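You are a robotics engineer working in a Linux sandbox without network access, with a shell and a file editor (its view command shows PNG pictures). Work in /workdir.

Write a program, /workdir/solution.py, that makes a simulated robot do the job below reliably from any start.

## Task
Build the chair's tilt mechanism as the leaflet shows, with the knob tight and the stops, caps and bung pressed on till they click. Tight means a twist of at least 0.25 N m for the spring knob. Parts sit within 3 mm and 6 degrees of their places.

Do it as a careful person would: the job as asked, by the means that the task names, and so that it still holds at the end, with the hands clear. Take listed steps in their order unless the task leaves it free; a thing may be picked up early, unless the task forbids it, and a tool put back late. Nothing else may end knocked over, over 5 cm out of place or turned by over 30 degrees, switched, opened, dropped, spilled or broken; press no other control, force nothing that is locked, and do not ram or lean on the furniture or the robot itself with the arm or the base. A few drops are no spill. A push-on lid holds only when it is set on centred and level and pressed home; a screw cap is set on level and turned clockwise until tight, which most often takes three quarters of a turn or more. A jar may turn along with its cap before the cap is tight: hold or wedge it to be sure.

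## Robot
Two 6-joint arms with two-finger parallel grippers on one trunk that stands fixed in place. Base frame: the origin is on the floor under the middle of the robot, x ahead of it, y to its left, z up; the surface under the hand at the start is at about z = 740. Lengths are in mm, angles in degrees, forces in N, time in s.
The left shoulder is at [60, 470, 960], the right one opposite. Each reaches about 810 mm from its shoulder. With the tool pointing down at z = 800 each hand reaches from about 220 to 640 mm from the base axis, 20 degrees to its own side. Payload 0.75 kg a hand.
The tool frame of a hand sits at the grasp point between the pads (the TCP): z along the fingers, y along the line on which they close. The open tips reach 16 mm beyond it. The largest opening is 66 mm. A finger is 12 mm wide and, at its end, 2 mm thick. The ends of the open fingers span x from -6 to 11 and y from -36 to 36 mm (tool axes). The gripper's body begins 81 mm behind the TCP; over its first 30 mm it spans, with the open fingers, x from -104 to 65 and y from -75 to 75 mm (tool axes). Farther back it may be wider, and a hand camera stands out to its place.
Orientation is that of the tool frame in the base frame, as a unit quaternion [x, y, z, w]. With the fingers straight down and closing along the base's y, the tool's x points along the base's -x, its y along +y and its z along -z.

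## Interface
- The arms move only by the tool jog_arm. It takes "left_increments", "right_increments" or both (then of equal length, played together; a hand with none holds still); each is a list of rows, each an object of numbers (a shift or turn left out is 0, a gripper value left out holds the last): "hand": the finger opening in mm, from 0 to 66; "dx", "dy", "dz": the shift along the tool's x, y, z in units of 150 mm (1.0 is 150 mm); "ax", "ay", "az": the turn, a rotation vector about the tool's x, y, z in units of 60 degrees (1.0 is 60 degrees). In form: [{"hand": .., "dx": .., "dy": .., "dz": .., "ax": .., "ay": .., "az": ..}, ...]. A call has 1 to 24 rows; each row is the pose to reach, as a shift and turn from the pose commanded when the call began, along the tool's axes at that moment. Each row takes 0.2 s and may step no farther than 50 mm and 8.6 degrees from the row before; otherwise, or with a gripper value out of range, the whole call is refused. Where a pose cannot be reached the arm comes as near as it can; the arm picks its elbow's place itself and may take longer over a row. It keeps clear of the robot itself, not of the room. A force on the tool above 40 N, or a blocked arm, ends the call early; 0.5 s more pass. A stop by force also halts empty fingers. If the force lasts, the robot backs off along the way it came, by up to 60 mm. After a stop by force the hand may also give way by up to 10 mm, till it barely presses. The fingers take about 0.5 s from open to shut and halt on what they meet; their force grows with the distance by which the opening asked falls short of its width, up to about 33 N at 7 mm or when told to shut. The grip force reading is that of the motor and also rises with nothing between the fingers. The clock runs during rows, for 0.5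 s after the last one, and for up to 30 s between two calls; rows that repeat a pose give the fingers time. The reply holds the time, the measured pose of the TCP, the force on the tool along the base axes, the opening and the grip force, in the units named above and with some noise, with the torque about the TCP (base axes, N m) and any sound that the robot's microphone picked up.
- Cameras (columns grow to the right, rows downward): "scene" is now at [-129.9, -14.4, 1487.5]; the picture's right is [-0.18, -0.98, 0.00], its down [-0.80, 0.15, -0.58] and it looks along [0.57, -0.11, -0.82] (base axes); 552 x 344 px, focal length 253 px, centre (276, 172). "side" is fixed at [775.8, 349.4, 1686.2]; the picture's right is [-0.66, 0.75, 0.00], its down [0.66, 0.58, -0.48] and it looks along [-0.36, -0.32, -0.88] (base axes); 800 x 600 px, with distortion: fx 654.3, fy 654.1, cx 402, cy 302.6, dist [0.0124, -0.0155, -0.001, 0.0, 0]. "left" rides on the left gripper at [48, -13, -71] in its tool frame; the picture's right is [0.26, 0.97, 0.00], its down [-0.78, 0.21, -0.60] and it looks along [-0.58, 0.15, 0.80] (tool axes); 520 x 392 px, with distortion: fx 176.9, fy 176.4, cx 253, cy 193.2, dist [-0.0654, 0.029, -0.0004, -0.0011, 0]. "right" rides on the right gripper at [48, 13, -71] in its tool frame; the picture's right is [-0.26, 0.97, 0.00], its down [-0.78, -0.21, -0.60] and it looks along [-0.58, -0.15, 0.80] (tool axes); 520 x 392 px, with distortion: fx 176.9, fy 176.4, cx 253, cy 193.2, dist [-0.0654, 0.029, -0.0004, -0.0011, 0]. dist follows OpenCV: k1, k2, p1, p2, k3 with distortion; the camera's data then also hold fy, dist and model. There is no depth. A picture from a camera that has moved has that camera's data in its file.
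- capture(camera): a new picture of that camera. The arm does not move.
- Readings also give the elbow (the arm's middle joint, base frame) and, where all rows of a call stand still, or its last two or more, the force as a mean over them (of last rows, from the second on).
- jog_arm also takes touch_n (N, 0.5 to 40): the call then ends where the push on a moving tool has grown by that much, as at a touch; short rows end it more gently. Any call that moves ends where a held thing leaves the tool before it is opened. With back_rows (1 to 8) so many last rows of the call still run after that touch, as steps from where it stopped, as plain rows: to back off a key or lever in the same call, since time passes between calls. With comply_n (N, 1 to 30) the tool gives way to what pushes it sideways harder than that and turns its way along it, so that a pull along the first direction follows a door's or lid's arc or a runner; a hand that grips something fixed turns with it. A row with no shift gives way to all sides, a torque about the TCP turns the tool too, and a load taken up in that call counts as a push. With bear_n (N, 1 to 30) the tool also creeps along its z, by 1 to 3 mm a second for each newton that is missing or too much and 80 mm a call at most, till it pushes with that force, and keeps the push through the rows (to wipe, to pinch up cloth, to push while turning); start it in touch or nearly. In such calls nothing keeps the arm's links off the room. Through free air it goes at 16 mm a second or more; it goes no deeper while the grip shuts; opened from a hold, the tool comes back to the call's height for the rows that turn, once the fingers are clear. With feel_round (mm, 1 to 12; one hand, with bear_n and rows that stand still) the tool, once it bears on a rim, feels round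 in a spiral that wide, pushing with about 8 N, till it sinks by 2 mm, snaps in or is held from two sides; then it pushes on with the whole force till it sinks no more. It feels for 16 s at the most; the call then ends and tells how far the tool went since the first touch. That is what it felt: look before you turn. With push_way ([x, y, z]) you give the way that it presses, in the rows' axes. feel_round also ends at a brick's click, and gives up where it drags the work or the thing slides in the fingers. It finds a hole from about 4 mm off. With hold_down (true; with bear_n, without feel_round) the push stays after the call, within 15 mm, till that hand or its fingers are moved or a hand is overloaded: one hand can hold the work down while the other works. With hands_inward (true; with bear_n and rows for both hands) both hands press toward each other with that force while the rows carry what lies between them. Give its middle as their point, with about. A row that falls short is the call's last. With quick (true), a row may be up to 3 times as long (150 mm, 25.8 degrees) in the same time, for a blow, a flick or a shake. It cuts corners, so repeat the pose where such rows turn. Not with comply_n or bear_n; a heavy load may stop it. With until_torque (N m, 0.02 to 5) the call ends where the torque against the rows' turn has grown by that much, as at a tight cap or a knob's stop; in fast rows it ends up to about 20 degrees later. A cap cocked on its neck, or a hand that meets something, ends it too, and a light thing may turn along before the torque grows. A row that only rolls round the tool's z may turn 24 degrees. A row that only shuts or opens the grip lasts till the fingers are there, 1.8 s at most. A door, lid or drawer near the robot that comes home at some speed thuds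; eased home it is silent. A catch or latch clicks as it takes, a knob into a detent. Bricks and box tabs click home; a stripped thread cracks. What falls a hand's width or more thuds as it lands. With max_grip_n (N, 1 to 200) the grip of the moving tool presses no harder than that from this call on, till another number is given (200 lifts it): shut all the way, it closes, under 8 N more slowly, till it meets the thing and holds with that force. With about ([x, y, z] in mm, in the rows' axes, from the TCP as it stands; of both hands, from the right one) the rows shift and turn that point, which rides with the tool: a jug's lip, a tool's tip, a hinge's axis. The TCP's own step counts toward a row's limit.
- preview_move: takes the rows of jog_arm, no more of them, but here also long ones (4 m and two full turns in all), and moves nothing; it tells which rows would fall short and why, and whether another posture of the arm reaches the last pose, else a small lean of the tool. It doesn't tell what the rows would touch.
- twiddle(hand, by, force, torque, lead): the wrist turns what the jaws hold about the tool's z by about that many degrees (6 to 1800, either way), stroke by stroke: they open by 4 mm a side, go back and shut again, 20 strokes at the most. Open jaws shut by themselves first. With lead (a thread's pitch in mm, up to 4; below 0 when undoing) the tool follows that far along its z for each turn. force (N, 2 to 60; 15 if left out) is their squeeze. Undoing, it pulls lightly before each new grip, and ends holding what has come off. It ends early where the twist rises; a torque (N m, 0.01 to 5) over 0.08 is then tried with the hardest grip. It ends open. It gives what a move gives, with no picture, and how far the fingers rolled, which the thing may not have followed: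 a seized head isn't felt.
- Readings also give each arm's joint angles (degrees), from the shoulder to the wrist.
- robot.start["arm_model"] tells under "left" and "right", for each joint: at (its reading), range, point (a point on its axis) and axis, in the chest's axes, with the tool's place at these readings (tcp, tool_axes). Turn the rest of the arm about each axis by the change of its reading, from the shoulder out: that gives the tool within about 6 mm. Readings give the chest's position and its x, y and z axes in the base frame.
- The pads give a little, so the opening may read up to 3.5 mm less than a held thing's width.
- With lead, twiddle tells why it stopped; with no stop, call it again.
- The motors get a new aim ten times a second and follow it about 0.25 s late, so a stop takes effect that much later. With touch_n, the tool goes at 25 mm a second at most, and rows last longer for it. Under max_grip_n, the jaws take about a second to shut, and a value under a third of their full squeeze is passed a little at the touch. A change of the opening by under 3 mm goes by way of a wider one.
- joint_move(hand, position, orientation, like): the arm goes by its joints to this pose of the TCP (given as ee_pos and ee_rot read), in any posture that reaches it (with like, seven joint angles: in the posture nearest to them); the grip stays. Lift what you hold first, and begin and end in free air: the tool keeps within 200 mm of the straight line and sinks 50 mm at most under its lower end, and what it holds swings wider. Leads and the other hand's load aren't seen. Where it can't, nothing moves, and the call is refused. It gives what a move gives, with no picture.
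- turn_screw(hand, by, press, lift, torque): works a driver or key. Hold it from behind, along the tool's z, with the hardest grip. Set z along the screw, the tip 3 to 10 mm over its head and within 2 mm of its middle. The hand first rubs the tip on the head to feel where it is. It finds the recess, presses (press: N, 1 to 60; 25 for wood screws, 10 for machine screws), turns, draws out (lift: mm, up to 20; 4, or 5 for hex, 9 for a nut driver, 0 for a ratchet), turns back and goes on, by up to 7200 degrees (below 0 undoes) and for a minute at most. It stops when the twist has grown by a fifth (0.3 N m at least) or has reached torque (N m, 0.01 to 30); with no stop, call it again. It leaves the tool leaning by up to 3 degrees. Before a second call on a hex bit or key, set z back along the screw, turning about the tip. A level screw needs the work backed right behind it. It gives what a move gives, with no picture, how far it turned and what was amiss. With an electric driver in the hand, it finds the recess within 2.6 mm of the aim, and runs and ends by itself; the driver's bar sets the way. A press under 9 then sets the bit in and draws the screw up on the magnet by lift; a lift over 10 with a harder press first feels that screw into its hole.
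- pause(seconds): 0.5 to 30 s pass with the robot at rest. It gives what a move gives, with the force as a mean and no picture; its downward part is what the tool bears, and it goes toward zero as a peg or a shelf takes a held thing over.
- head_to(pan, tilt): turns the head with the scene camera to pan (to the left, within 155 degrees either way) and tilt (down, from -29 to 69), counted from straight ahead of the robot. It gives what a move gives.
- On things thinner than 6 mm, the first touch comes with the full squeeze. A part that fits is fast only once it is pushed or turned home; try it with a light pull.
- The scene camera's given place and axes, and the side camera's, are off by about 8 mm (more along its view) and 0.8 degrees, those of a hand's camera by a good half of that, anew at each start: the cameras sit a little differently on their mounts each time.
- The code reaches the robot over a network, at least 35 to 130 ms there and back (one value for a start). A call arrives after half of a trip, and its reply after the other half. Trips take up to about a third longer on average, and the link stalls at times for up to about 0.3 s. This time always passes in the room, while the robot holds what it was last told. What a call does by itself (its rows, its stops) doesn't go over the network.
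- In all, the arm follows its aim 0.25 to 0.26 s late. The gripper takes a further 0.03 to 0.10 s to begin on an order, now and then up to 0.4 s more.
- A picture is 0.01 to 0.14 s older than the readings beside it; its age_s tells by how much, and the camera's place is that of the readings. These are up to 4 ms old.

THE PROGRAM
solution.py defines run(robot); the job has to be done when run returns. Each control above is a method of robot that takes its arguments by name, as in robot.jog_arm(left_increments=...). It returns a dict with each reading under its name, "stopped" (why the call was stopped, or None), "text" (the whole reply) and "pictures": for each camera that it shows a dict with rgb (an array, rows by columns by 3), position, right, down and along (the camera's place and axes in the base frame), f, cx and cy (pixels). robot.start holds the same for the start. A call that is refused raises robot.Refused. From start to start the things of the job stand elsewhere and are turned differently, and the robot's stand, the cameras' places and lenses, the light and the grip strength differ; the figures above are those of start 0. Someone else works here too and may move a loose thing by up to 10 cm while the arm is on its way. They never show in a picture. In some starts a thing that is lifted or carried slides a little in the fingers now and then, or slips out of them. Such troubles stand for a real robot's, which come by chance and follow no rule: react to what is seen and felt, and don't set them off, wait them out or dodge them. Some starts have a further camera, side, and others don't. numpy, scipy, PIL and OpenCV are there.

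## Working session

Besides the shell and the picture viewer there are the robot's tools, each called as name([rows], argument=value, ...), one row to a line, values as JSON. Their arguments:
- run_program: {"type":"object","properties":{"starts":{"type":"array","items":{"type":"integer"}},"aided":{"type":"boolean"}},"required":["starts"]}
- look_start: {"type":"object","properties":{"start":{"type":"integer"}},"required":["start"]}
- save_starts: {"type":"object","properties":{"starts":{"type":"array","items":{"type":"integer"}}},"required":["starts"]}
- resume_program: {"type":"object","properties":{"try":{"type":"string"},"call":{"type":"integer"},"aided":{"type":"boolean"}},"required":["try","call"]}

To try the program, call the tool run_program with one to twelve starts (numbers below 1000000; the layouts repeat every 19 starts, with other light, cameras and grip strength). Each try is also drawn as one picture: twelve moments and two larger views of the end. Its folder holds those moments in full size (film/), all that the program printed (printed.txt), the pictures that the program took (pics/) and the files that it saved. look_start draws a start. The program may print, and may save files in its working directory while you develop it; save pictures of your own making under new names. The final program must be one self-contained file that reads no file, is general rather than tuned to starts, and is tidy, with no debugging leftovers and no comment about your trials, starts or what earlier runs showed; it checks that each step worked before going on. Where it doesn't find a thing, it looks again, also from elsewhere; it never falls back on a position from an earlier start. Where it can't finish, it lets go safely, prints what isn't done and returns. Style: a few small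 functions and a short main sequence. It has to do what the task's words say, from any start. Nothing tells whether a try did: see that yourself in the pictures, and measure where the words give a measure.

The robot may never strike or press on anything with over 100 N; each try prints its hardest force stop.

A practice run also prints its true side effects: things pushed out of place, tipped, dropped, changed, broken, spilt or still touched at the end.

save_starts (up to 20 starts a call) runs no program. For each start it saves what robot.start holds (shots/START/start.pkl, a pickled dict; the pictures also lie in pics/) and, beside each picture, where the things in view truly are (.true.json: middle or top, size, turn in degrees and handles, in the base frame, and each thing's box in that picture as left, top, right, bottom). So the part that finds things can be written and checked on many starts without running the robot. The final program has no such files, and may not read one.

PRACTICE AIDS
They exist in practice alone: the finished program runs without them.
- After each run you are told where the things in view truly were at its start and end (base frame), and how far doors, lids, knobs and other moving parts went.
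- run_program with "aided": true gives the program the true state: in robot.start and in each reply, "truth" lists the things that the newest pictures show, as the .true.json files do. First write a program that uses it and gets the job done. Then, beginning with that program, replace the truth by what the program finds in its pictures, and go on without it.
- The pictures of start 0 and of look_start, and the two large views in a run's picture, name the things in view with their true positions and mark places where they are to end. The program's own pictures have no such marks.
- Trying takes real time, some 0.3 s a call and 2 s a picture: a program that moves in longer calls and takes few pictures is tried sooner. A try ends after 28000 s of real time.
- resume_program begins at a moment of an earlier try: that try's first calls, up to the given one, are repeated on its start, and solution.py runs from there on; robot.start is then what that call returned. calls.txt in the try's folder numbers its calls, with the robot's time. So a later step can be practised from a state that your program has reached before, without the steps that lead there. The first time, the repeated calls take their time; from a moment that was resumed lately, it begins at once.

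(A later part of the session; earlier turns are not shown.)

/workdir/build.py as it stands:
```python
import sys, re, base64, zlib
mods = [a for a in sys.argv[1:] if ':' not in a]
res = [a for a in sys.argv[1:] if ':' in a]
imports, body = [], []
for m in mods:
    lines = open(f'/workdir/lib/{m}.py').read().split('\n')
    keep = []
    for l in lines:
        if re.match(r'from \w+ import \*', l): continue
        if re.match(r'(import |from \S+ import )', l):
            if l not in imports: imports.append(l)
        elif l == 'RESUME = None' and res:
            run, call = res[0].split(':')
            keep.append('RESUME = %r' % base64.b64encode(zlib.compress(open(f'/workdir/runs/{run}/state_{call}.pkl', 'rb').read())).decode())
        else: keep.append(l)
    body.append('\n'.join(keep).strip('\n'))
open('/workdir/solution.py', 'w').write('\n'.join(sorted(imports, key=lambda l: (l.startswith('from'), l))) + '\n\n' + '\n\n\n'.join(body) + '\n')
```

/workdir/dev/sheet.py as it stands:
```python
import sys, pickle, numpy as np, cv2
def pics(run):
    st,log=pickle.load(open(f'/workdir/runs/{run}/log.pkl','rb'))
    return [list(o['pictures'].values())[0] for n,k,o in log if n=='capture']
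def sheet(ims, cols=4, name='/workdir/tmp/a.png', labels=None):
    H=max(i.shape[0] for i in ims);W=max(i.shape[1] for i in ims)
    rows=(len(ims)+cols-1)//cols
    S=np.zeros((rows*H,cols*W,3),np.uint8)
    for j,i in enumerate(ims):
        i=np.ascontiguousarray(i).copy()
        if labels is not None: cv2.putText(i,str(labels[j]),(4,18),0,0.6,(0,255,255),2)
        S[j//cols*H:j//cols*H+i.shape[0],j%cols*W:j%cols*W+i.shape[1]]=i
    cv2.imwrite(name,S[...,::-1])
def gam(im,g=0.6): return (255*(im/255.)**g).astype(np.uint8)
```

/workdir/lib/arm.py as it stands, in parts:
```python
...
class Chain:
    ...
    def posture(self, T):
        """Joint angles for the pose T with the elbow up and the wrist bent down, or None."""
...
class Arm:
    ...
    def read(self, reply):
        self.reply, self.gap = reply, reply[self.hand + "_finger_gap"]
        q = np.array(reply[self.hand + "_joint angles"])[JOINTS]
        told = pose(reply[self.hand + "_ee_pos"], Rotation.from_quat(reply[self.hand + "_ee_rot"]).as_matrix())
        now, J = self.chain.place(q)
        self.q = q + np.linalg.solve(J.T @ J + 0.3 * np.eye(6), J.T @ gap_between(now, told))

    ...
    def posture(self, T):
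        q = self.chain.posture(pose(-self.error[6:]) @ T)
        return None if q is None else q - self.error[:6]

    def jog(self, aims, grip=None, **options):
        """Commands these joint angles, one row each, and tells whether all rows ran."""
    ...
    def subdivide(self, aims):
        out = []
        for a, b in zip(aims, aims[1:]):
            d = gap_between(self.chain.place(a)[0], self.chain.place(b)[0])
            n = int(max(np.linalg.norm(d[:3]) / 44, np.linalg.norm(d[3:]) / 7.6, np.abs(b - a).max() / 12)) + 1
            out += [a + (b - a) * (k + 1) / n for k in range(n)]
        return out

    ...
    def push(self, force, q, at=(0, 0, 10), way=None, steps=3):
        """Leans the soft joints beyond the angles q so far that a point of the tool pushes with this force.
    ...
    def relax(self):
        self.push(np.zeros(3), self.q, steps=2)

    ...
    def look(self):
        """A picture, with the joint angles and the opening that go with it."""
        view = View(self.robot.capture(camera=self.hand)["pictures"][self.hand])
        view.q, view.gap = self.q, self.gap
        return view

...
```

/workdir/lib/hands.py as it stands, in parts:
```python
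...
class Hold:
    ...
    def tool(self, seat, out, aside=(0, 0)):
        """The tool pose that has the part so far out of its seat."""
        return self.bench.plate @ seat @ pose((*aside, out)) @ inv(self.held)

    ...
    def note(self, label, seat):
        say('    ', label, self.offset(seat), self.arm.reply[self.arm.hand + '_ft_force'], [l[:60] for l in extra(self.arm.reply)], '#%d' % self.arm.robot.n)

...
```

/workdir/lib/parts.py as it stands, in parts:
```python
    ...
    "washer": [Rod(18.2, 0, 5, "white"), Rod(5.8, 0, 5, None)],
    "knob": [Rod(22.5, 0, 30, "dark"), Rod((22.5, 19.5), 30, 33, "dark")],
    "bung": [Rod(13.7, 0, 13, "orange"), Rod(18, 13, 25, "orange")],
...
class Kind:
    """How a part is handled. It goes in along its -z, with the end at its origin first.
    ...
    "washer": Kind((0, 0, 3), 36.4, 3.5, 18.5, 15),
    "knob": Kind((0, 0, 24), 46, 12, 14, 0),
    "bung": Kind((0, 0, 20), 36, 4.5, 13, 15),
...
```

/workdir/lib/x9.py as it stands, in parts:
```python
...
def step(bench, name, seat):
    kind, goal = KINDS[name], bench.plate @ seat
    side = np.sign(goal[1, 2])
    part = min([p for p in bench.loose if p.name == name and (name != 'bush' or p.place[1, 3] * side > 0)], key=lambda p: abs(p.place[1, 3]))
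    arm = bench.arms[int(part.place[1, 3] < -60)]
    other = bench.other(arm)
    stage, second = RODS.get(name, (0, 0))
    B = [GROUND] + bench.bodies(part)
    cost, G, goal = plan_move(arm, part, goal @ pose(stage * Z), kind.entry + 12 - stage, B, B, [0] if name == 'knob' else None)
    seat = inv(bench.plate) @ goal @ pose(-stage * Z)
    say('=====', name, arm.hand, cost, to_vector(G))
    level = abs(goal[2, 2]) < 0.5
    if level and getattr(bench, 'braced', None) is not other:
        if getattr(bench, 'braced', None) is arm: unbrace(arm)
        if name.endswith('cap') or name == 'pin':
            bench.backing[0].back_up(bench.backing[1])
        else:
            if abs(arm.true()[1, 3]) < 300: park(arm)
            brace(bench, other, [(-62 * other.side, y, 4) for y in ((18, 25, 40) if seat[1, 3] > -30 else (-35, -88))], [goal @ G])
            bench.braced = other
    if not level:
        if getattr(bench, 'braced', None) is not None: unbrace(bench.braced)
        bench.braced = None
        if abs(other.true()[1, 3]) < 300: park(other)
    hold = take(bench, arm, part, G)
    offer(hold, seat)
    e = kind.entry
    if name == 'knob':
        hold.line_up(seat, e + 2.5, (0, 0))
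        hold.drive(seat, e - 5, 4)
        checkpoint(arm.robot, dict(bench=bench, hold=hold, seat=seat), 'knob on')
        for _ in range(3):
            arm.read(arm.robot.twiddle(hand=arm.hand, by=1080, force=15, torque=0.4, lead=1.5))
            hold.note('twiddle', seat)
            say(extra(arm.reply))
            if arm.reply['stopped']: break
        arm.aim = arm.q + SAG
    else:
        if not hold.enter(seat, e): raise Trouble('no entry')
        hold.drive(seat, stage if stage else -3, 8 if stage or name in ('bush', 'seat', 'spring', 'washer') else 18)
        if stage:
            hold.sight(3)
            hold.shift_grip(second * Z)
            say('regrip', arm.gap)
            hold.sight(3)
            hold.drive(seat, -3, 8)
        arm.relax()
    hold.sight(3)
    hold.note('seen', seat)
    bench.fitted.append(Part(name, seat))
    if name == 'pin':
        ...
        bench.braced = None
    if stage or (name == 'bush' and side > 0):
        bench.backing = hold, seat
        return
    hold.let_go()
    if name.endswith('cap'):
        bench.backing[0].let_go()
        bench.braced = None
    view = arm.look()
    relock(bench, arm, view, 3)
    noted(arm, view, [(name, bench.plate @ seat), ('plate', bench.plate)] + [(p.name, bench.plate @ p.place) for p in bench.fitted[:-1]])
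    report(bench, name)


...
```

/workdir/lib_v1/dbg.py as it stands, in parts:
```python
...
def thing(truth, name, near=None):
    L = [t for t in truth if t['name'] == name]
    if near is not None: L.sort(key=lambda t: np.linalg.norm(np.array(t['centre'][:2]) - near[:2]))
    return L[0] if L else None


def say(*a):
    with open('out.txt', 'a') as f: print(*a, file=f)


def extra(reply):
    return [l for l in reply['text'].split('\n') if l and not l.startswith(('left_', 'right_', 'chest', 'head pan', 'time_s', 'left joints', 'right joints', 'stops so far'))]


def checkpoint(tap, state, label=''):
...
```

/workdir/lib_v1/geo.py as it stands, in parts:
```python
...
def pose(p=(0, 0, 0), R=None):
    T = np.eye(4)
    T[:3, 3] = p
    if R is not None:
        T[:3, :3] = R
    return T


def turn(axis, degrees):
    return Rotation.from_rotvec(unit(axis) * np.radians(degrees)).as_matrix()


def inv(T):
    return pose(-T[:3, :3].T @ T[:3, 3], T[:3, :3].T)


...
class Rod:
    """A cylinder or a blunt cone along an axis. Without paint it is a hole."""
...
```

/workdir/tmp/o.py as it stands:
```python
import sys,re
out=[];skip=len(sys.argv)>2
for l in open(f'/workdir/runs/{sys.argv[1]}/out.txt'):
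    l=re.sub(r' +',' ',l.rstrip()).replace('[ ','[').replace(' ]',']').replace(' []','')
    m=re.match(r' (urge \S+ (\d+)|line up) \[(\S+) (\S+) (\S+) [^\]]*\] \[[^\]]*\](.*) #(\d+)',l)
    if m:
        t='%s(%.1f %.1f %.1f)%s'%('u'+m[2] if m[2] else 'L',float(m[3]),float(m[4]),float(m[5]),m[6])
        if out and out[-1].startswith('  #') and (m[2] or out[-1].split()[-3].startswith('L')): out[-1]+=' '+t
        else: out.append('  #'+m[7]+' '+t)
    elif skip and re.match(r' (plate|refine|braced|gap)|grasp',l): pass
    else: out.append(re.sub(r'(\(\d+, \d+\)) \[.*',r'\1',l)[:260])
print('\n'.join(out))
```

View /workdir/tmp/a.png

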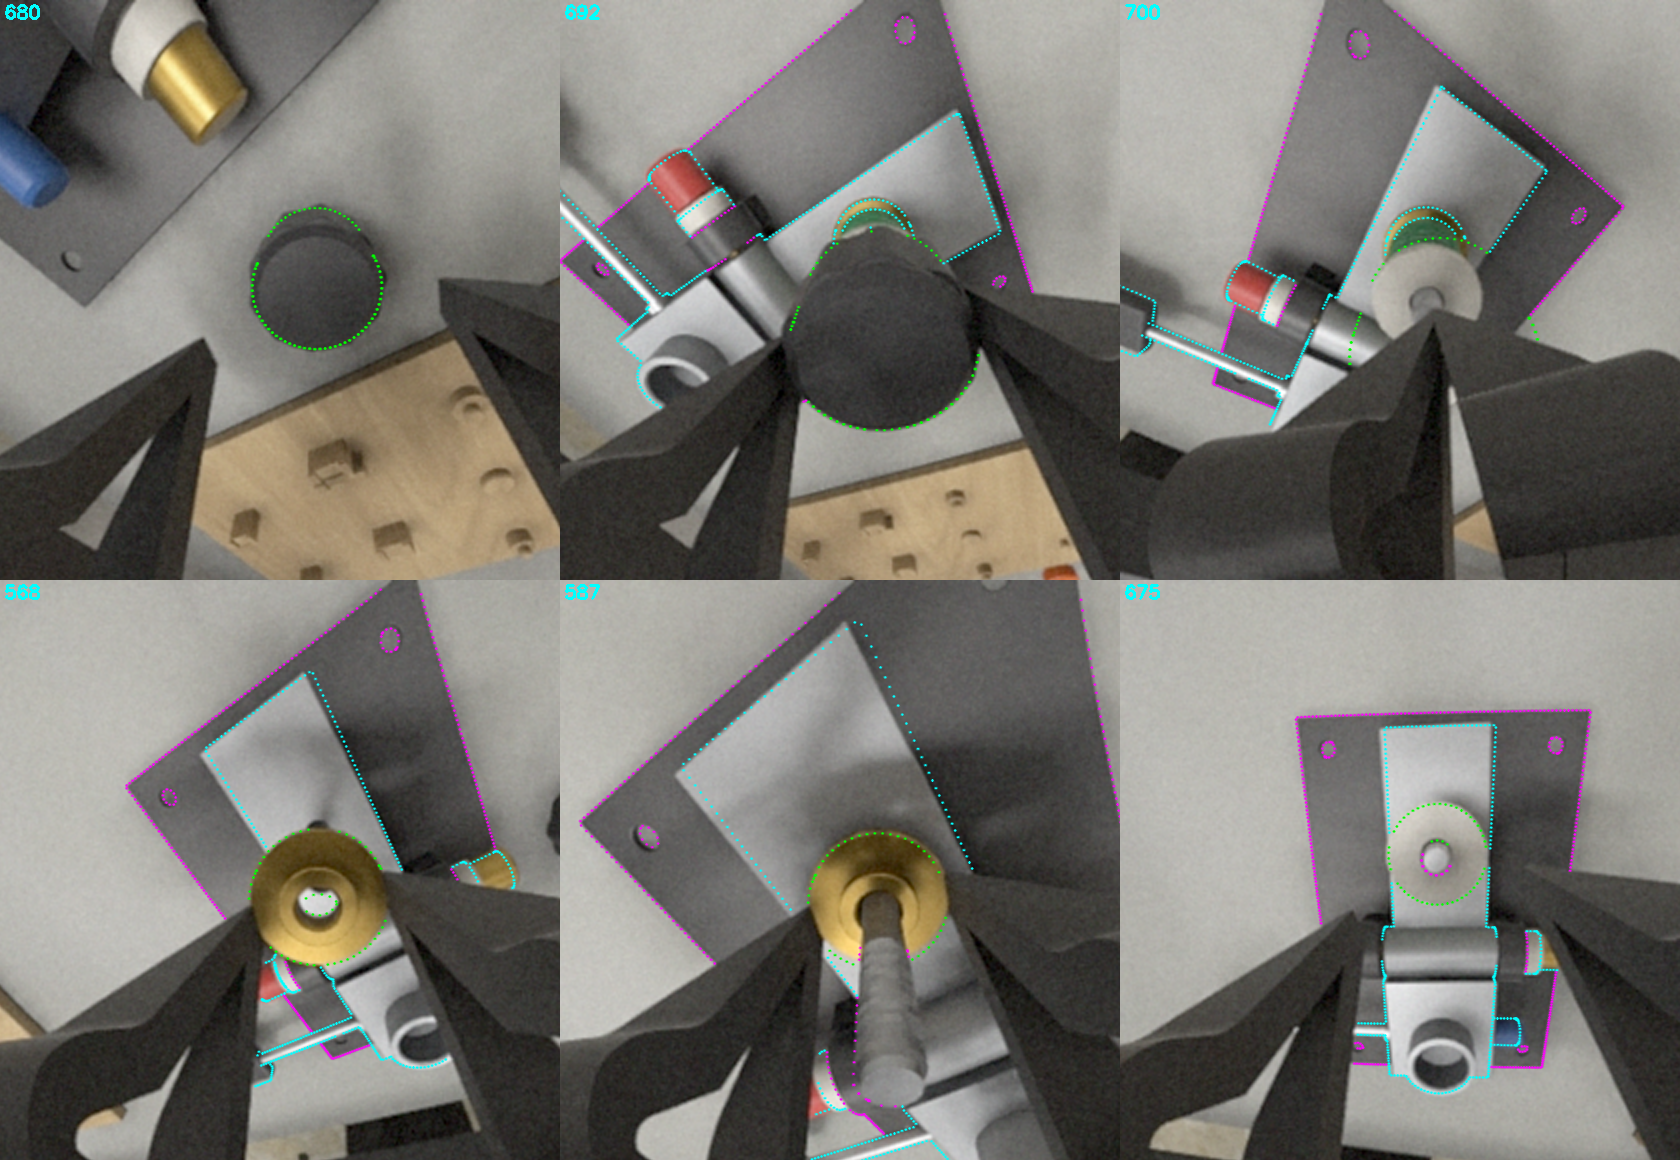

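```bash
cd /workdir; python - <<'E'
s=open('/workdir/lib/x9.py').read()
s=s.replace("    seat = inv(bench.plate) @ goal @ pose(-stage * Z)\n","""    seat = inv(bench.plate) @ goal @ pose(-stage * Z)
    if name == 'knob':
        G = G @ pose(3.3 * X)
        sense = np.sign(arm.chain.axes[5] @ arm.chain.tool[:3, 2])
        q6 = arm.posture(goal @ G)[5]
        seat = seat @ pose(R=turn(Z, sense * q6 + 140))
        say('J6', q6, sense, arm.chain.range[5], arm.posture(bench.plate @ seat @ G))
""")
s=s.replace("""        checkpoint(arm.robot, dict(bench=bench, hold=hold, seat=seat), 'knob on')
""","""        checkpoint(arm.robot, dict(bench=bench, hold=hold, seat=seat), 'knob on')
        for _ in range(6):
            arm.jog(arm.subdivide([arm.aim, arm.aim + (0, 0, 0, 0, 0, 48 * sense)]))
            hold.note('roll', seat)
            say(arm.reply[arm.hand + '_ft_torque'], extra(arm.reply))
        arm.relax()
        hold.note('relaxed', seat)
        arm.push(3 * Z, arm.q)
        hold.note('pulled', seat)
        arm.relax()
        hold.note('relaxed', seat)
        checkpoint(arm.robot, dict(bench=bench, hold=hold, seat=seat), 'knob started')
""")
s=s.replace("""            if arm.reply['stopped']: break
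""","""            arm.look()
            say(thing(arm.robot.seen, 'spring knob'))
            if arm.reply['stopped']: break
""")
open('/workdir/lib/x9.py','w').write(s)
s=open('/workdir/lib/parts.py').read()
s=s.replace('''"knob": [Rod(22.5, 0, 30, "dark"), Rod((22.5, 19.5), 30, 33, "dark")]''','''"knob": [Rod(20, 0, 14, "dark"), Rod(23.6, 14, 31, "dark"), Rod((23.6, 21.6), 31, 33, "dark")]''').replace('Kind((0, 0, 24), 46, 12, 14, 0)','Kind((0, 0, 24), 47, 9, 14, 0)')
open('/workdir/lib/parts.py','w').write(s)
E
python build.py geo edge parts arm world plan dbg aid hands x7 x9 034_start15:676
```

```text
(no output)
```

resume_program(try="034_start15", call=676, aided=true)

```text
start 15: the program crashed; ended at 1110 s after 41 calls; force stops 0; side effects: none; picture: runs/036_start15/film.png
truly, at the start (base frame, mm): cheek plate middle [410.0, -15.0, 786.0], turned -90.0 degrees; socket rocker middle [549.0, 329.0, 785.0], turned -1.0 degrees; pivot bush middle [379.0, 311.0, 776.0], turned 89.0 degrees; pivot bush middle [345.0, -263.0, 776.0], turned 90.0 degrees; pivot pin middle [270.0, -333.0, 776.0], turned -25.0 degrees; paddle lever middle [304.0, 334.0, 776.0], turned -53.0 degrees; spring seat middle [420.0, -260.0, 766.0], turned -90.0 degrees; tension spring middle [585.0, -368.0, 762.0], turned 125.0 degrees; thrust washer middle [420.0, -402.0, 764.0], turned -90.0 degrees; tilt stop middle [341.0, 334.0, 758.0], turned -4.0 degrees; tilt stop middle [429.0, 98.0, 746.0], turned 40.0 degrees; tilt stop middle [361.0, 174.0, 746.0], turned -120.0 degrees; pin cap middle [381.0, 394.0, 776.0], turned 7.0 degrees; lever cap middle [345.0, -349.0, 776.0], turned 63.0 degrees; spring knob middle [312.0, -188.0, 756.0], turned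 -89.0 degrees; socket bung middle [497.0, -452.0, 752.0], turned 45.0 degrees
truly, at the end (base frame, mm): cheek plate middle [387.0, -42.0, 786.0], turned -82.0 degrees; socket rocker middle [394.0, -41.0, 781.0], turned -81.0 degrees; pivot bush middle [371.0, -1.0, 770.0], turned 109.0 degrees; pivot pin middle [377.0, -46.0, 769.0], turned 78.0 degrees; paddle lever middle [317.0, 3.0, 769.0], turned -75.0 degrees; spring seat middle [433.0, -35.0, 770.0], turned -98.0 degrees; tension spring middle [433.0, -35.0, 792.0], turned 105.0 degrees; thrust washer middle [433.0, -35.0, 817.0], turned -143.0 degrees; tilt stop middle [478.0, -42.0, 750.0], turned 128.0 degrees; tilt stop middle [313.0, -34.0, 750.0], turned 23.0 degrees; pin cap middle [367.0, 19.0, 769.0], turned 15.0 degrees; lever cap middle [332.0, -91.0, 771.0], turned -125.0 degrees; spring knob middle [432.0, -36.0, 844.0], turned -73.0 degrees; socket bung middle [497.0, -452.0, 752.0], turned 45.0 degrees; lever board middle [425.0, 332.0, 757.0], turned -91.0 degrees; tilt mechanism leaflet middle [680.0, -21.0, 873.0], turned -87.0 degrees
Traceback (most recent call last):
  File "solution.py", line 1328, in run
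    step(bench, name, seat)
    ~~~~^^^^^^^^^^^^^^^^^^^
  File "solution.py", line 1311, in step
    hold.let_go()
    ~~~~~~~~~~~^^
  File "solution.py", line 1111, in let_go
    self.arm.move(self.arm.true() @ pose(-back * Z), step=10)
    ~~~~~~~~~~~~~^^^^^^^^^^^^^^^^^^^^^^^^^^^^^^^^^^^^^^^^^^^^
  File "solution.py", line 623, in move
    raise Trouble("a pose is out of reach")
<run_path>.Trouble: a pose is out of reach
```

```bash
cd /workdir; python tmp/o.py 036_start15; python show.py 036_start15
```

```text
J6 147.17865580620995 1.0 [-175. 175.] [50.47 52.29 47.07 -1.87 79.31 -139.99]
===== knob right 0.9074961436545084 [0. 0. 31. 142.8 109.58 0.]
 refine knob [2.65 1.58 0.58 -0.02 0. -0.] (143, 172)
grasp knob off [-0.19 -0.37 -0.39 0.12 -0.12 -0.17]
 gap 47.9 47.9
 plate [-0.25 -0.03 0.1 -0.25 -0.12 0.14] (204, 221)
 refine knob [0.72 0.16 -1.04 0. -0.23 -0.] (56, 81)
  #692 L(1.7 0.4 15.0) L(1.0 -0.9 19.6) L(-0.1 -2.1 16.3) L(0.5 -3.4 19.1)
 plate [0.52 -0.42 0.27 -0.35 -0.25 -0.03] (210, 219)
 refine knob [-0.45 -0.01 -0.3 0. -0.08 -0.] (42, 83)
 offered [-0.19 -4.06 18.29 -0.11 -0.22 -0.05] [-7.8, -9.7, -0.1] #696
  #697 L(-1.9 3.2 20.2) L(1.6 0.4 14.2) L(1.5 0.0 14.2) L(-0.5 -1.0 21.9) u2(0.8 -4.2 14.3) u2(-0.2 -2.1 13.9) u4(-0.1 -2.2 13.9)
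CHECKPOINT 703 knob on
 roll [-3.41 -0.53 14.09 0.2 0.17 -47.66] [0.9, 2.0, 10.0] #704
[-0.08, 0.12, 0.1]
 roll [-3.44 1.11 14.27 0.18 0.55 -95.27] [3.2, 3.1, 10.0] #705
[-0.01, 0.1, 0.08]
 roll [-0.66 2.07 13.95 0.11 0.76 -143.53] [4.2, 2.4, 8.6] #706
[0.05, 0.0, 0.1]
 roll [-1.18 -0.03 10.01 0.12 0.09 168.71] [4.0, 2.7, 7.5] #707
[-0.1, 0.1, 0.09]
 roll [-1.68 0.72 9.69 0.41 -0.18 120.51] [0.8, 1.7, 3.5] #708
[-0.19, 0.34, 0.15]
 roll [-1.38 1.98 9.58 0.5 -0.09 72.4] [2.6, 2.8, 3.3] #709
[0.11, -0.02, 0.12]
 relaxed [-1.32 1.96 9.6 0.18 -0.1 72.33] [4.2, 6.0, 1.5] #710
 pulled [-1.27 1.5 10.03 -0.16 -0.1 72.35] [-12.7, -15.5, -15.1] #711
 relaxed [-1.41 1.81 9.73 -0.09 -0.05 72.34] [-5.6, -6.9, -2.5] #712
CHECKPOINT 712 knob started
 twiddle [-1.91 2.45 -14.57 -0.92 1.67 43.64] [6.5, 9.5, 0.2] ['fingers rolled: 3.0', 'strokes: 3', 'stopped: the arm has no room for the strokes'] #713
['fingers rolled: 3.0', 'strokes: 3', 'stopped: the arm has no room for the strokes']
{'name': 'spring knob', 'centre': [432.0, -36.0, 844.0], 'size': [47.0, 47.0, 33.0], 'yaw': -73.0, 'tilt': 0, 'foot_top_z': [827.0, 860.0]}
 plate [-0.33 1.17 0.02 -0. -0.49 -0.05] (165, 194)
 refine knob [-0.6 0.13 0.16 0.01 0.08 -0.] (14, 109)
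 seen [-1.47 1.52 -15.07 -0.88 2.12 43.69] [6.5, 9.5, 0.2] ['fingers rolled: 3.0', 'strokes: 3', 'stopped: the arm has no room for the strokes'] #715
[(676, 's'), (680, 'r*'), (690, 'r*'), (695, 'r*'), (713, 'r'), (714, 'r*')]
```

```bash
cd /workdir; ls; wc -l lib/*.py; cat lib/geo.py lib/edge.py
```

```text
build.py
dev
lib
lib_v1
pics
runs
shots
show.py
solution.py
start0
tmp
   22 lib/aid.py
  248 lib/arm.py
   59 lib/dbg.py
  140 lib/edge.py
  189 lib/geo.py
  245 lib/hands.py
  130 lib/parts.py
   63 lib/plan.py
  100 lib/skills.py
   20 lib/t_fr.py
   29 lib/t_kp.py
    9 lib/t_kp2.py
   20 lib/t_kp3.py
   12 lib/t_mount.py
   22 lib/t_plan.py
   50 lib/world.py
   53 lib/x1.py
   47 lib/x10.py
   36 lib/x11.py
   28 lib/x12.py
   38 lib/x2.py
   28 lib/x3.py
   60 lib/x4.py
  152 lib/x5.py
   51 lib/x6.py
   90 lib/x7.py
   70 lib/x8.py
  103 lib/x9.py
 2114 total
import cv2
import numpy as np
from scipy.spatial import ConvexHull
from scipy.spatial.transform import Rotation

X, Y, Z = np.eye(3)


def unit(v):
    v = np.asarray(v, float)
    return v / np.maximum(np.linalg.norm(v, axis=-1, keepdims=True), 1e-12)


def pose(p=(0, 0, 0), R=None):
    T = np.eye(4)
    T[:3, 3] = p
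    if R is not None:
        T[:3, :3] = R
    return T


def turn(axis, degrees):
    return Rotation.from_rotvec(unit(axis) * np.radians(degrees)).as_matrix()


def inv(T):
    return pose(-T[:3, :3].T @ T[:3, 3], T[:3, :3].T)


def apply(T, points):
    return np.asarray(points, float) @ T[:3, :3].T + T[:3, 3]


def to_pose(v):
    """Pose from a shift in mm and a rotation vector in degrees."""
    return pose(v[:3], Rotation.from_rotvec(v[3:6], degrees=True).as_matrix())


def to_vector(T):
    return np.r_[T[:3, 3], Rotation.from_matrix(T[:3, :3]).as_rotvec(degrees=True)]


def frame(z, x=None):
    """Axes with the given z, and x as near as possible to the given one."""
    z = unit(z)
    if x is None:
        x = X if abs(z[0]) < 0.8 else Y
    y = unit(np.cross(z, x))
    return np.column_stack([np.cross(y, z), y, z])


def dots(a, b, step):
    """Points and tangents along a straight edge."""
    n = max(2, int(round(np.linalg.norm(b - a) / step)))
    return np.c_[a + np.outer((np.arange(n) + 0.5) / n, b - a), np.tile(unit(b - a), (n, 1))]


class Block:
    """A convex body with flat faces. Without paint it is a hole."""

    def __init__(self, corners, paint):
        self.place, self.paint, self.corners = np.eye(4), paint, np.array(corners, float)
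        self.planes = np.unique(ConvexHull(self.corners).equations.round(7) + 0.0, axis=0)
        on = np.abs(self.corners @ self.planes[:, :3].T + self.planes[:, 3]) < 1e-4
        self.sides = [(self.corners[i], self.corners[j])
                      for i in range(len(on)) for j in range(i) if (on[i] & on[j]).sum() > 1]

    def span(self, eye, rays):
        """Where each ray enters and leaves, and the numbers of the faces there."""
        slope = rays @ self.planes[:, :3].T
        t = -(self.planes[:, :3] @ eye + self.planes[:, 3]) / np.where(slope == 0, 1e-9, slope)
        near, far = np.where(slope < 0, t, -np.inf), np.where(slope >= 0, t, np.inf)
        return near.max(1), far.min(1), near.argmax(1), far.argmin(1)

    def edges(self, eye, step):
        return np.vstack([dots(a, b, step) for a, b in self.sides])

    def distance(self, points):
        return (points @ self.planes[:, :3].T + self.planes[:, 3]).max(1)


class Rod:
    """A cylinder or a blunt cone along an axis. Without paint it is a hole."""

    def __init__(self, radius, start, end, paint, at=(0, 0, 0), axis=Z):
        self.place = pose(np.add(at, axis * start), frame(axis * np.sign(end - start)))
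        self.paint, self.radii, self.length = paint, np.broadcast_to(radius, 2), abs(end - start)
        self.taper = (self.radii[1] - self.radii[0]) / self.length
        self.corners = np.array([(r * np.cos(a), r * np.sin(a), z) for r, z in zip(self.radii, (0, self.length))
                                 for a in np.arange(8) * np.pi / 4])

    def span(self, eye, rays):
        dz = np.where(rays[:, 2] == 0, 1e-9, rays[:, 2])
        flat = np.sort(np.c_[-eye[2] / dz, (self.length - eye[2]) / dz], axis=1)
        r, dr = self.radii[0] + self.taper * eye[2], self.taper * dz
        A, B = (rays[:, :2] ** 2).sum(1) - dr * dr + 1e-12, rays[:, :2] @ eye[:2] - r * dr
        root = np.sqrt(np.maximum(B * B - A * (eye[:2] @ eye[:2] - r * r), 0))
        a, b = (-B - root) / A, (-B + root) / A
        a, b = np.where((A < 0) & (dr < 0), -np.inf, a), np.where((A < 0) & (dr > 0), np.inf, b)
        return np.maximum(a, flat[:, 0]), np.minimum(b, flat[:, 1]), 1 * (a > flat[:, 0]), 1 * (b < flat[:, 1])

    def edges(self, eye, step):
        out = []
        for r, z in zip(self.radii, (0, self.length)):
            a = np.linspace(0, 2 * np.pi, max(12, int(round(6.3 * r / step))), endpoint=False)
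            out.append(np.c_[r * np.cos(a), r * np.sin(a), 0 * a + z, -np.sin(a), np.cos(a), 0 * a])
        wide = np.arccos(np.clip((self.radii[0] + self.taper * eye[2]) / max(np.hypot(*eye[:2]), 1e-6), -1, 1))
        for a in np.arctan2(eye[1], eye[0]) + np.array([-wide, wide]):
            side = np.array([np.cos(a), np.sin(a), 0])
            out.append(dots(side * self.radii[0], side * self.radii[1] + Z * self.length, step))
        return np.vstack(out)

    def distance(self, points):
        z = points[:, 2]
        return np.maximum(np.hypot(points[:, 0], points[:, 1]) - self.radii.max(), np.maximum(-z, z - self.length))


def clearance(points, body):
    """The least distance of the points from a body, which is a list of solids with its pose."""
    solids, T = body
    points = apply(inv(T), points)
    size = np.vstack([apply(s.place, s.corners) for s in solids])
    points = points[np.all((points > size.min(0) - 25) & (points < size.max(0) + 25), axis=1)]
    return min(s.distance(apply(inv(s.place), points)).min(initial=25) for s in solids if s.paint is not None)


def box(xs, ys, zs, paint):
    return Block([(x, y, z) for x in xs for y in ys for z in zs], paint)


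def cast(bodies, rays):
    """Distance, paint and face that each ray from the origin meets first.

    A body is a list of solids with its pose; its holes go through that body alone.
    """
    depth, paint, face = np.full(len(rays), np.inf), np.full(len(rays), "", "U8"), np.full(len(rays), -1)
    count = 0
    for solids, T in bodies:
        spans = []
        for s in solids:
            back = inv(T @ s.place)
            spans.append(s.span(back[:3, 3], rays @ back[:3, :3].T))
        holes = [span for s, span in zip(solids, spans) if s.paint is None]
        for s, (near, far, side, _) in zip(solids, spans):
            count += 1000
            if s.paint is None:
                continue
            for k, (a, b, _, wall) in enumerate(holes):
                inside = (a <= near + 1e-6) & (near < b)
                near, side = np.where(inside, b, near), np.where(inside, 20 * (k + 1) + wall, side)
            hit = (near < far - 1e-5) & (far > 0) & (near < depth)
            depth[hit], paint[hit], face[hit] = near[hit], s.paint, count + side[hit]
    return depth, paint, face


class View:
    """One picture with its lens; points are in the camera's frame."""

    def __init__(self, picture):
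        self.f = np.array([picture["f"], picture.get("fy", picture["f"])])
        self.centre = np.array([picture["cx"], picture["cy"]])
        self.dist = np.array(picture.get("dist", np.zeros(5)), float)
        axes = np.column_stack([picture[k] for k in ("right", "down", "along")])
        self.place = pose(picture["position"], Rotation.from_matrix(axes).as_matrix())
        self.rgb, self.maps = picture["rgb"].astype(np.float32), {}

    def _bend(self, q):
        k1, k2, p1, p2, k3 = self.dist
        x, y = q[..., 0], q[..., 1]
        r = np.minimum(x * x + y * y, 6.0)
        g = 1 + r * (k1 + r * (k2 + r * k3))
        return np.stack([x * g + 2 * p1 * x * y + p2 * (r + 2 * x * x),
                         y * g + 2 * p2 * x * y + p1 * (r + 2 * y * y)], -1)

    def pixels(self, points):
        return self._bend(points[..., :2] / np.maximum(points[..., 2:], 1e-3)) * self.f + self.centre

    def rays(self, pixels):
        goal = (np.asarray(pixels, float) - self.centre) / self.f
        q = goal.copy()
        for _ in range(12):
            q += 0.85 * (goal - self._bend(q))
        return unit(np.concatenate([q, np.ones(q.shape[:-1] + (1,))], -1))

    def inside(self, pixels, margin=3):
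        h, w = self.rgb.shape[:2]
        return np.all((pixels > margin) & (pixels < (w - 1 - margin, h - 1 - margin)), axis=-1)


from geo import *

HUES = {"yellow": (0.16, -1.0), "red": (1.1, -0.08), "blue": (-0.35, 0.5), "orange": (0.83, -0.66),
        "green": (-0.65, -0.34), "brass": (0.2, -0.75)}


def look_of(view, paint):
    """A map that is high where the picture has this paint."""
    if paint not in view.maps:
        if "rgb" not in view.maps:
            small = view.rgb[::4, ::4].reshape(-1, 3) + 4
            grey = small[(np.ptp(np.log(small), axis=1) < 0.3) & (small.mean(1) > 70)]
            white = np.median(grey / grey[:, 1:2], axis=0) if len(grey) > 200 else np.ones(3)
            view.maps["rgb"] = np.log(cv2.GaussianBlur(view.rgb, (0, 0), 0.6) / white + 8).astype(np.float32)
        r, g, b = cv2.split(view.maps["rgb"])
        tint = np.hypot(r - g, b - g)
        if paint == "":
            out = 0 * g
        elif paint in ("dark", "finger"):
            out = -np.maximum(g, r)
        elif paint in ("steel", "white"):
            out = 0.5 * b - 1.5 * tint
        else:
            along = unit(HUES[paint])
            u, v = (r - g) * along[0] + (b - g) * along[1], (r - g) * along[1] - (b - g) * along[0]
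            out = np.clip(u - np.abs(v), 0, 1.5)
        view.maps[paint] = out.astype(np.float32)
    return view.maps[paint]


def sample(image, pixels):
    p = pixels.astype(np.float32)
    return cv2.remap(image, p[..., 0], p[..., 1], cv2.INTER_LINEAR, borderMode=cv2.BORDER_REPLICATE)


def outline(view, body, others=(), step=2.5, creases=False):
    """The body's visible edges between unlike paints: points in its own frame, outward normals, paints."""
    solids, T = body
    rows = []
    for s in solids:
        e = s.edges(inv(T @ s.place)[:3, 3], step)
        rows.append(np.c_[apply(s.place, e[:, :3]), e[:, 3:] @ s.place[:3, :3].T])
    rows = np.vstack(rows)
    P = apply(T, rows[:, :3])
    uv = view.pixels(P)
    keep = (P[:, 2] > 15) & view.inside(uv, 4)
    rows, P, uv = rows[keep], P[keep], uv[keep]
    along = unit(view.pixels(P + 0.05 * rows[:, 3:] @ T[:3, :3].T) - uv)
    normal = np.c_[along[:, 1], -along[:, 0]]
    offsets = np.array([-2.0, -0.15, 0.15, 2.0])[:, None, None]
    depth, paint, face = (a.reshape(4, -1) for a in
                          cast([body, *others], view.rays(uv + offsets * normal).reshape(-1, 3)))
    far = np.linalg.norm(P, axis=1)
    keep = (depth[1:3].max(0) > far - 1.0) & (np.abs(depth[1:3].min(0) - far) < 4)
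    keep &= (paint[1] != paint[2]) | (creases & (face[1] != face[2]))
    keep &= (paint[0] == paint[1]) & (paint[2] == paint[3]) & ~np.any(paint == "veil", axis=0)
    flip = depth[0] > depth[3]
    normal[flip], paint[:, flip] = -normal[flip], paint[::-1, flip]
    return rows[keep, :3], normal[keep], paint[1, keep], paint[2, keep]


def contrast(view, pixels, behind, ahead):
    """For rows of pixels across edges: how much more each looks like the paint behind than the one ahead."""
    out = np.zeros(pixels.shape[:2], np.float32)
    for paints, sign in ((behind, 1), (ahead, -1)):
        for paint in set(paints):
            out[paints == paint] += sign * sample(look_of(view, paint), pixels[paints == paint])
    return out


def find_edges(view, uv, normal, behind, ahead, reach):
    """How far along its normal each edge lies in the picture, and how clear it is."""
    s = np.arange(-reach - 2, reach + 2.1, 0.5)
    pixels = uv[:, None] + s[:, None] * normal[:, None]
    level = contrast(view, pixels, behind, ahead)
    fall = level[:, 2:-6] - level[:, 6:-2]
    same = behind == ahead
    if same.any():
        level = sample(look_of(view, "dark"), pixels[same])
        fall[same] = np.abs(level[:, 2:-6] - level[:, 6:-2])
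    best = (np.sqrt(np.maximum(fall, 0)) * np.exp(-0.5 * (s[4:-4] / (1.2 * reach)) ** 2)).argmax(1)
    rows = np.arange(len(uv))
    shift = s[4:-4][best]
    for _ in range(2):
        colours = sample(view.rgb, uv[:, None] + (shift[:, None] + np.arange(-4, 5) * 0.4)[..., None] * normal[:, None])
        jump = colours[:, 0] - colours[:, -1]
        share = np.einsum("nsc,nc->ns", colours - colours[:, -1:], jump) / ((jump ** 2).sum(1)[:, None] + 1e-6)
        shift = shift + np.clip((np.clip(share, -0.2, 1.2).sum(1) - 4.5) * 0.4, -0.6, 0.6)
    clear = np.clip((fall[rows, best] - 0.06) / 0.2, 0, 1) * np.clip(np.linalg.norm(jump, axis=1) / 25, 0, 1)
    return shift, clear


def fit(scenes, spread, reaches=(8, 5, 3, 2), start=None, step=2.5, creases=False):
    """Moves models onto their edges in pictures.

    A scene is (view, solids, pose in the camera as a function of the unknowns, other bodies
    as such a function). The unknowns are expected at zero within their spread, and each
    outline may look a little too wide or narrow. Returns the unknowns, their covariance, and
    for each scene the count of edge points that fit and of all.
    """
    n = len(spread)
    spread = np.r_[spread, np.full(len(scenes), 0.4)]
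    x = np.r_[np.zeros(n) if start is None else start, np.zeros(len(scenes))]
    for reach in reaches:
        found = []
        for view, solids, where, others in scenes:
            P, normal, behind, ahead = outline(view, (solids, where(x[:n])), others(x[:n]), step, creases)
            uv = view.pixels(apply(where(x[:n]), P))
            shift, clear = find_edges(view, uv, normal, behind, ahead, reach) if len(P) else (uv[:, 0], uv[:, 0])
            found.append((view, where, P, normal, uv + shift[:, None] * normal, clear))

        def misses(x):
            return np.concatenate([((view.pixels(apply(where(x[:n]), P)) - goal) * normal).sum(1) + wider
                                   for (view, where, P, normal, goal, _), wider in zip(found, x[n:])])

        clear = np.concatenate([f[-1] for f in found])
        r = misses(x)
        J = np.column_stack([(misses(x + d) - r) / 0.01 for d in 0.01 * np.eye(len(x))])
        for scale in np.geomspace(reach, max(0.45, reach / 6), 6):
            w = clear / (1 + (r / scale) ** 2) ** 2 / max(1.0, scale) ** 2
            information = J.T @ (w[:, None] * J) + np.diag(spread ** -2)
            x = x - np.linalg.solve(information, J.T @ (w * r) + x / spread ** 2)
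            r = misses(x)
    good = np.split((np.abs(r) < 1) & (clear > 0.2), np.cumsum([len(f[2]) for f in found])[:-1])
    fit.wider = x[n:]
    return x[:n], np.linalg.inv(information)[:n, :n], [(int(g.sum()), len(g)) for g in good]


def scan(view, body, others, moves, width=2.0, step=3.0):
    """How well the body's outline suits the picture after each of these moves (poses in the camera)."""
    P, normal, behind, ahead = outline(view, body, others, step)
    if len(P) < 8:
        return np.zeros(len(moves))
    uv = view.pixels(np.einsum("mij,nj->nmi", moves[:, :3, :3], P) + moves[:, :3, 3])
    fall = sum(s * contrast(view, uv - s * width * normal[:, None], behind, ahead) for s in (1, -1))
    return np.tanh(fall / 0.6).mean(0)


def grid(*axes):
    return np.stack(np.meshgrid(*axes, indexing="ij"), -1).reshape(-1, len(axes))
```

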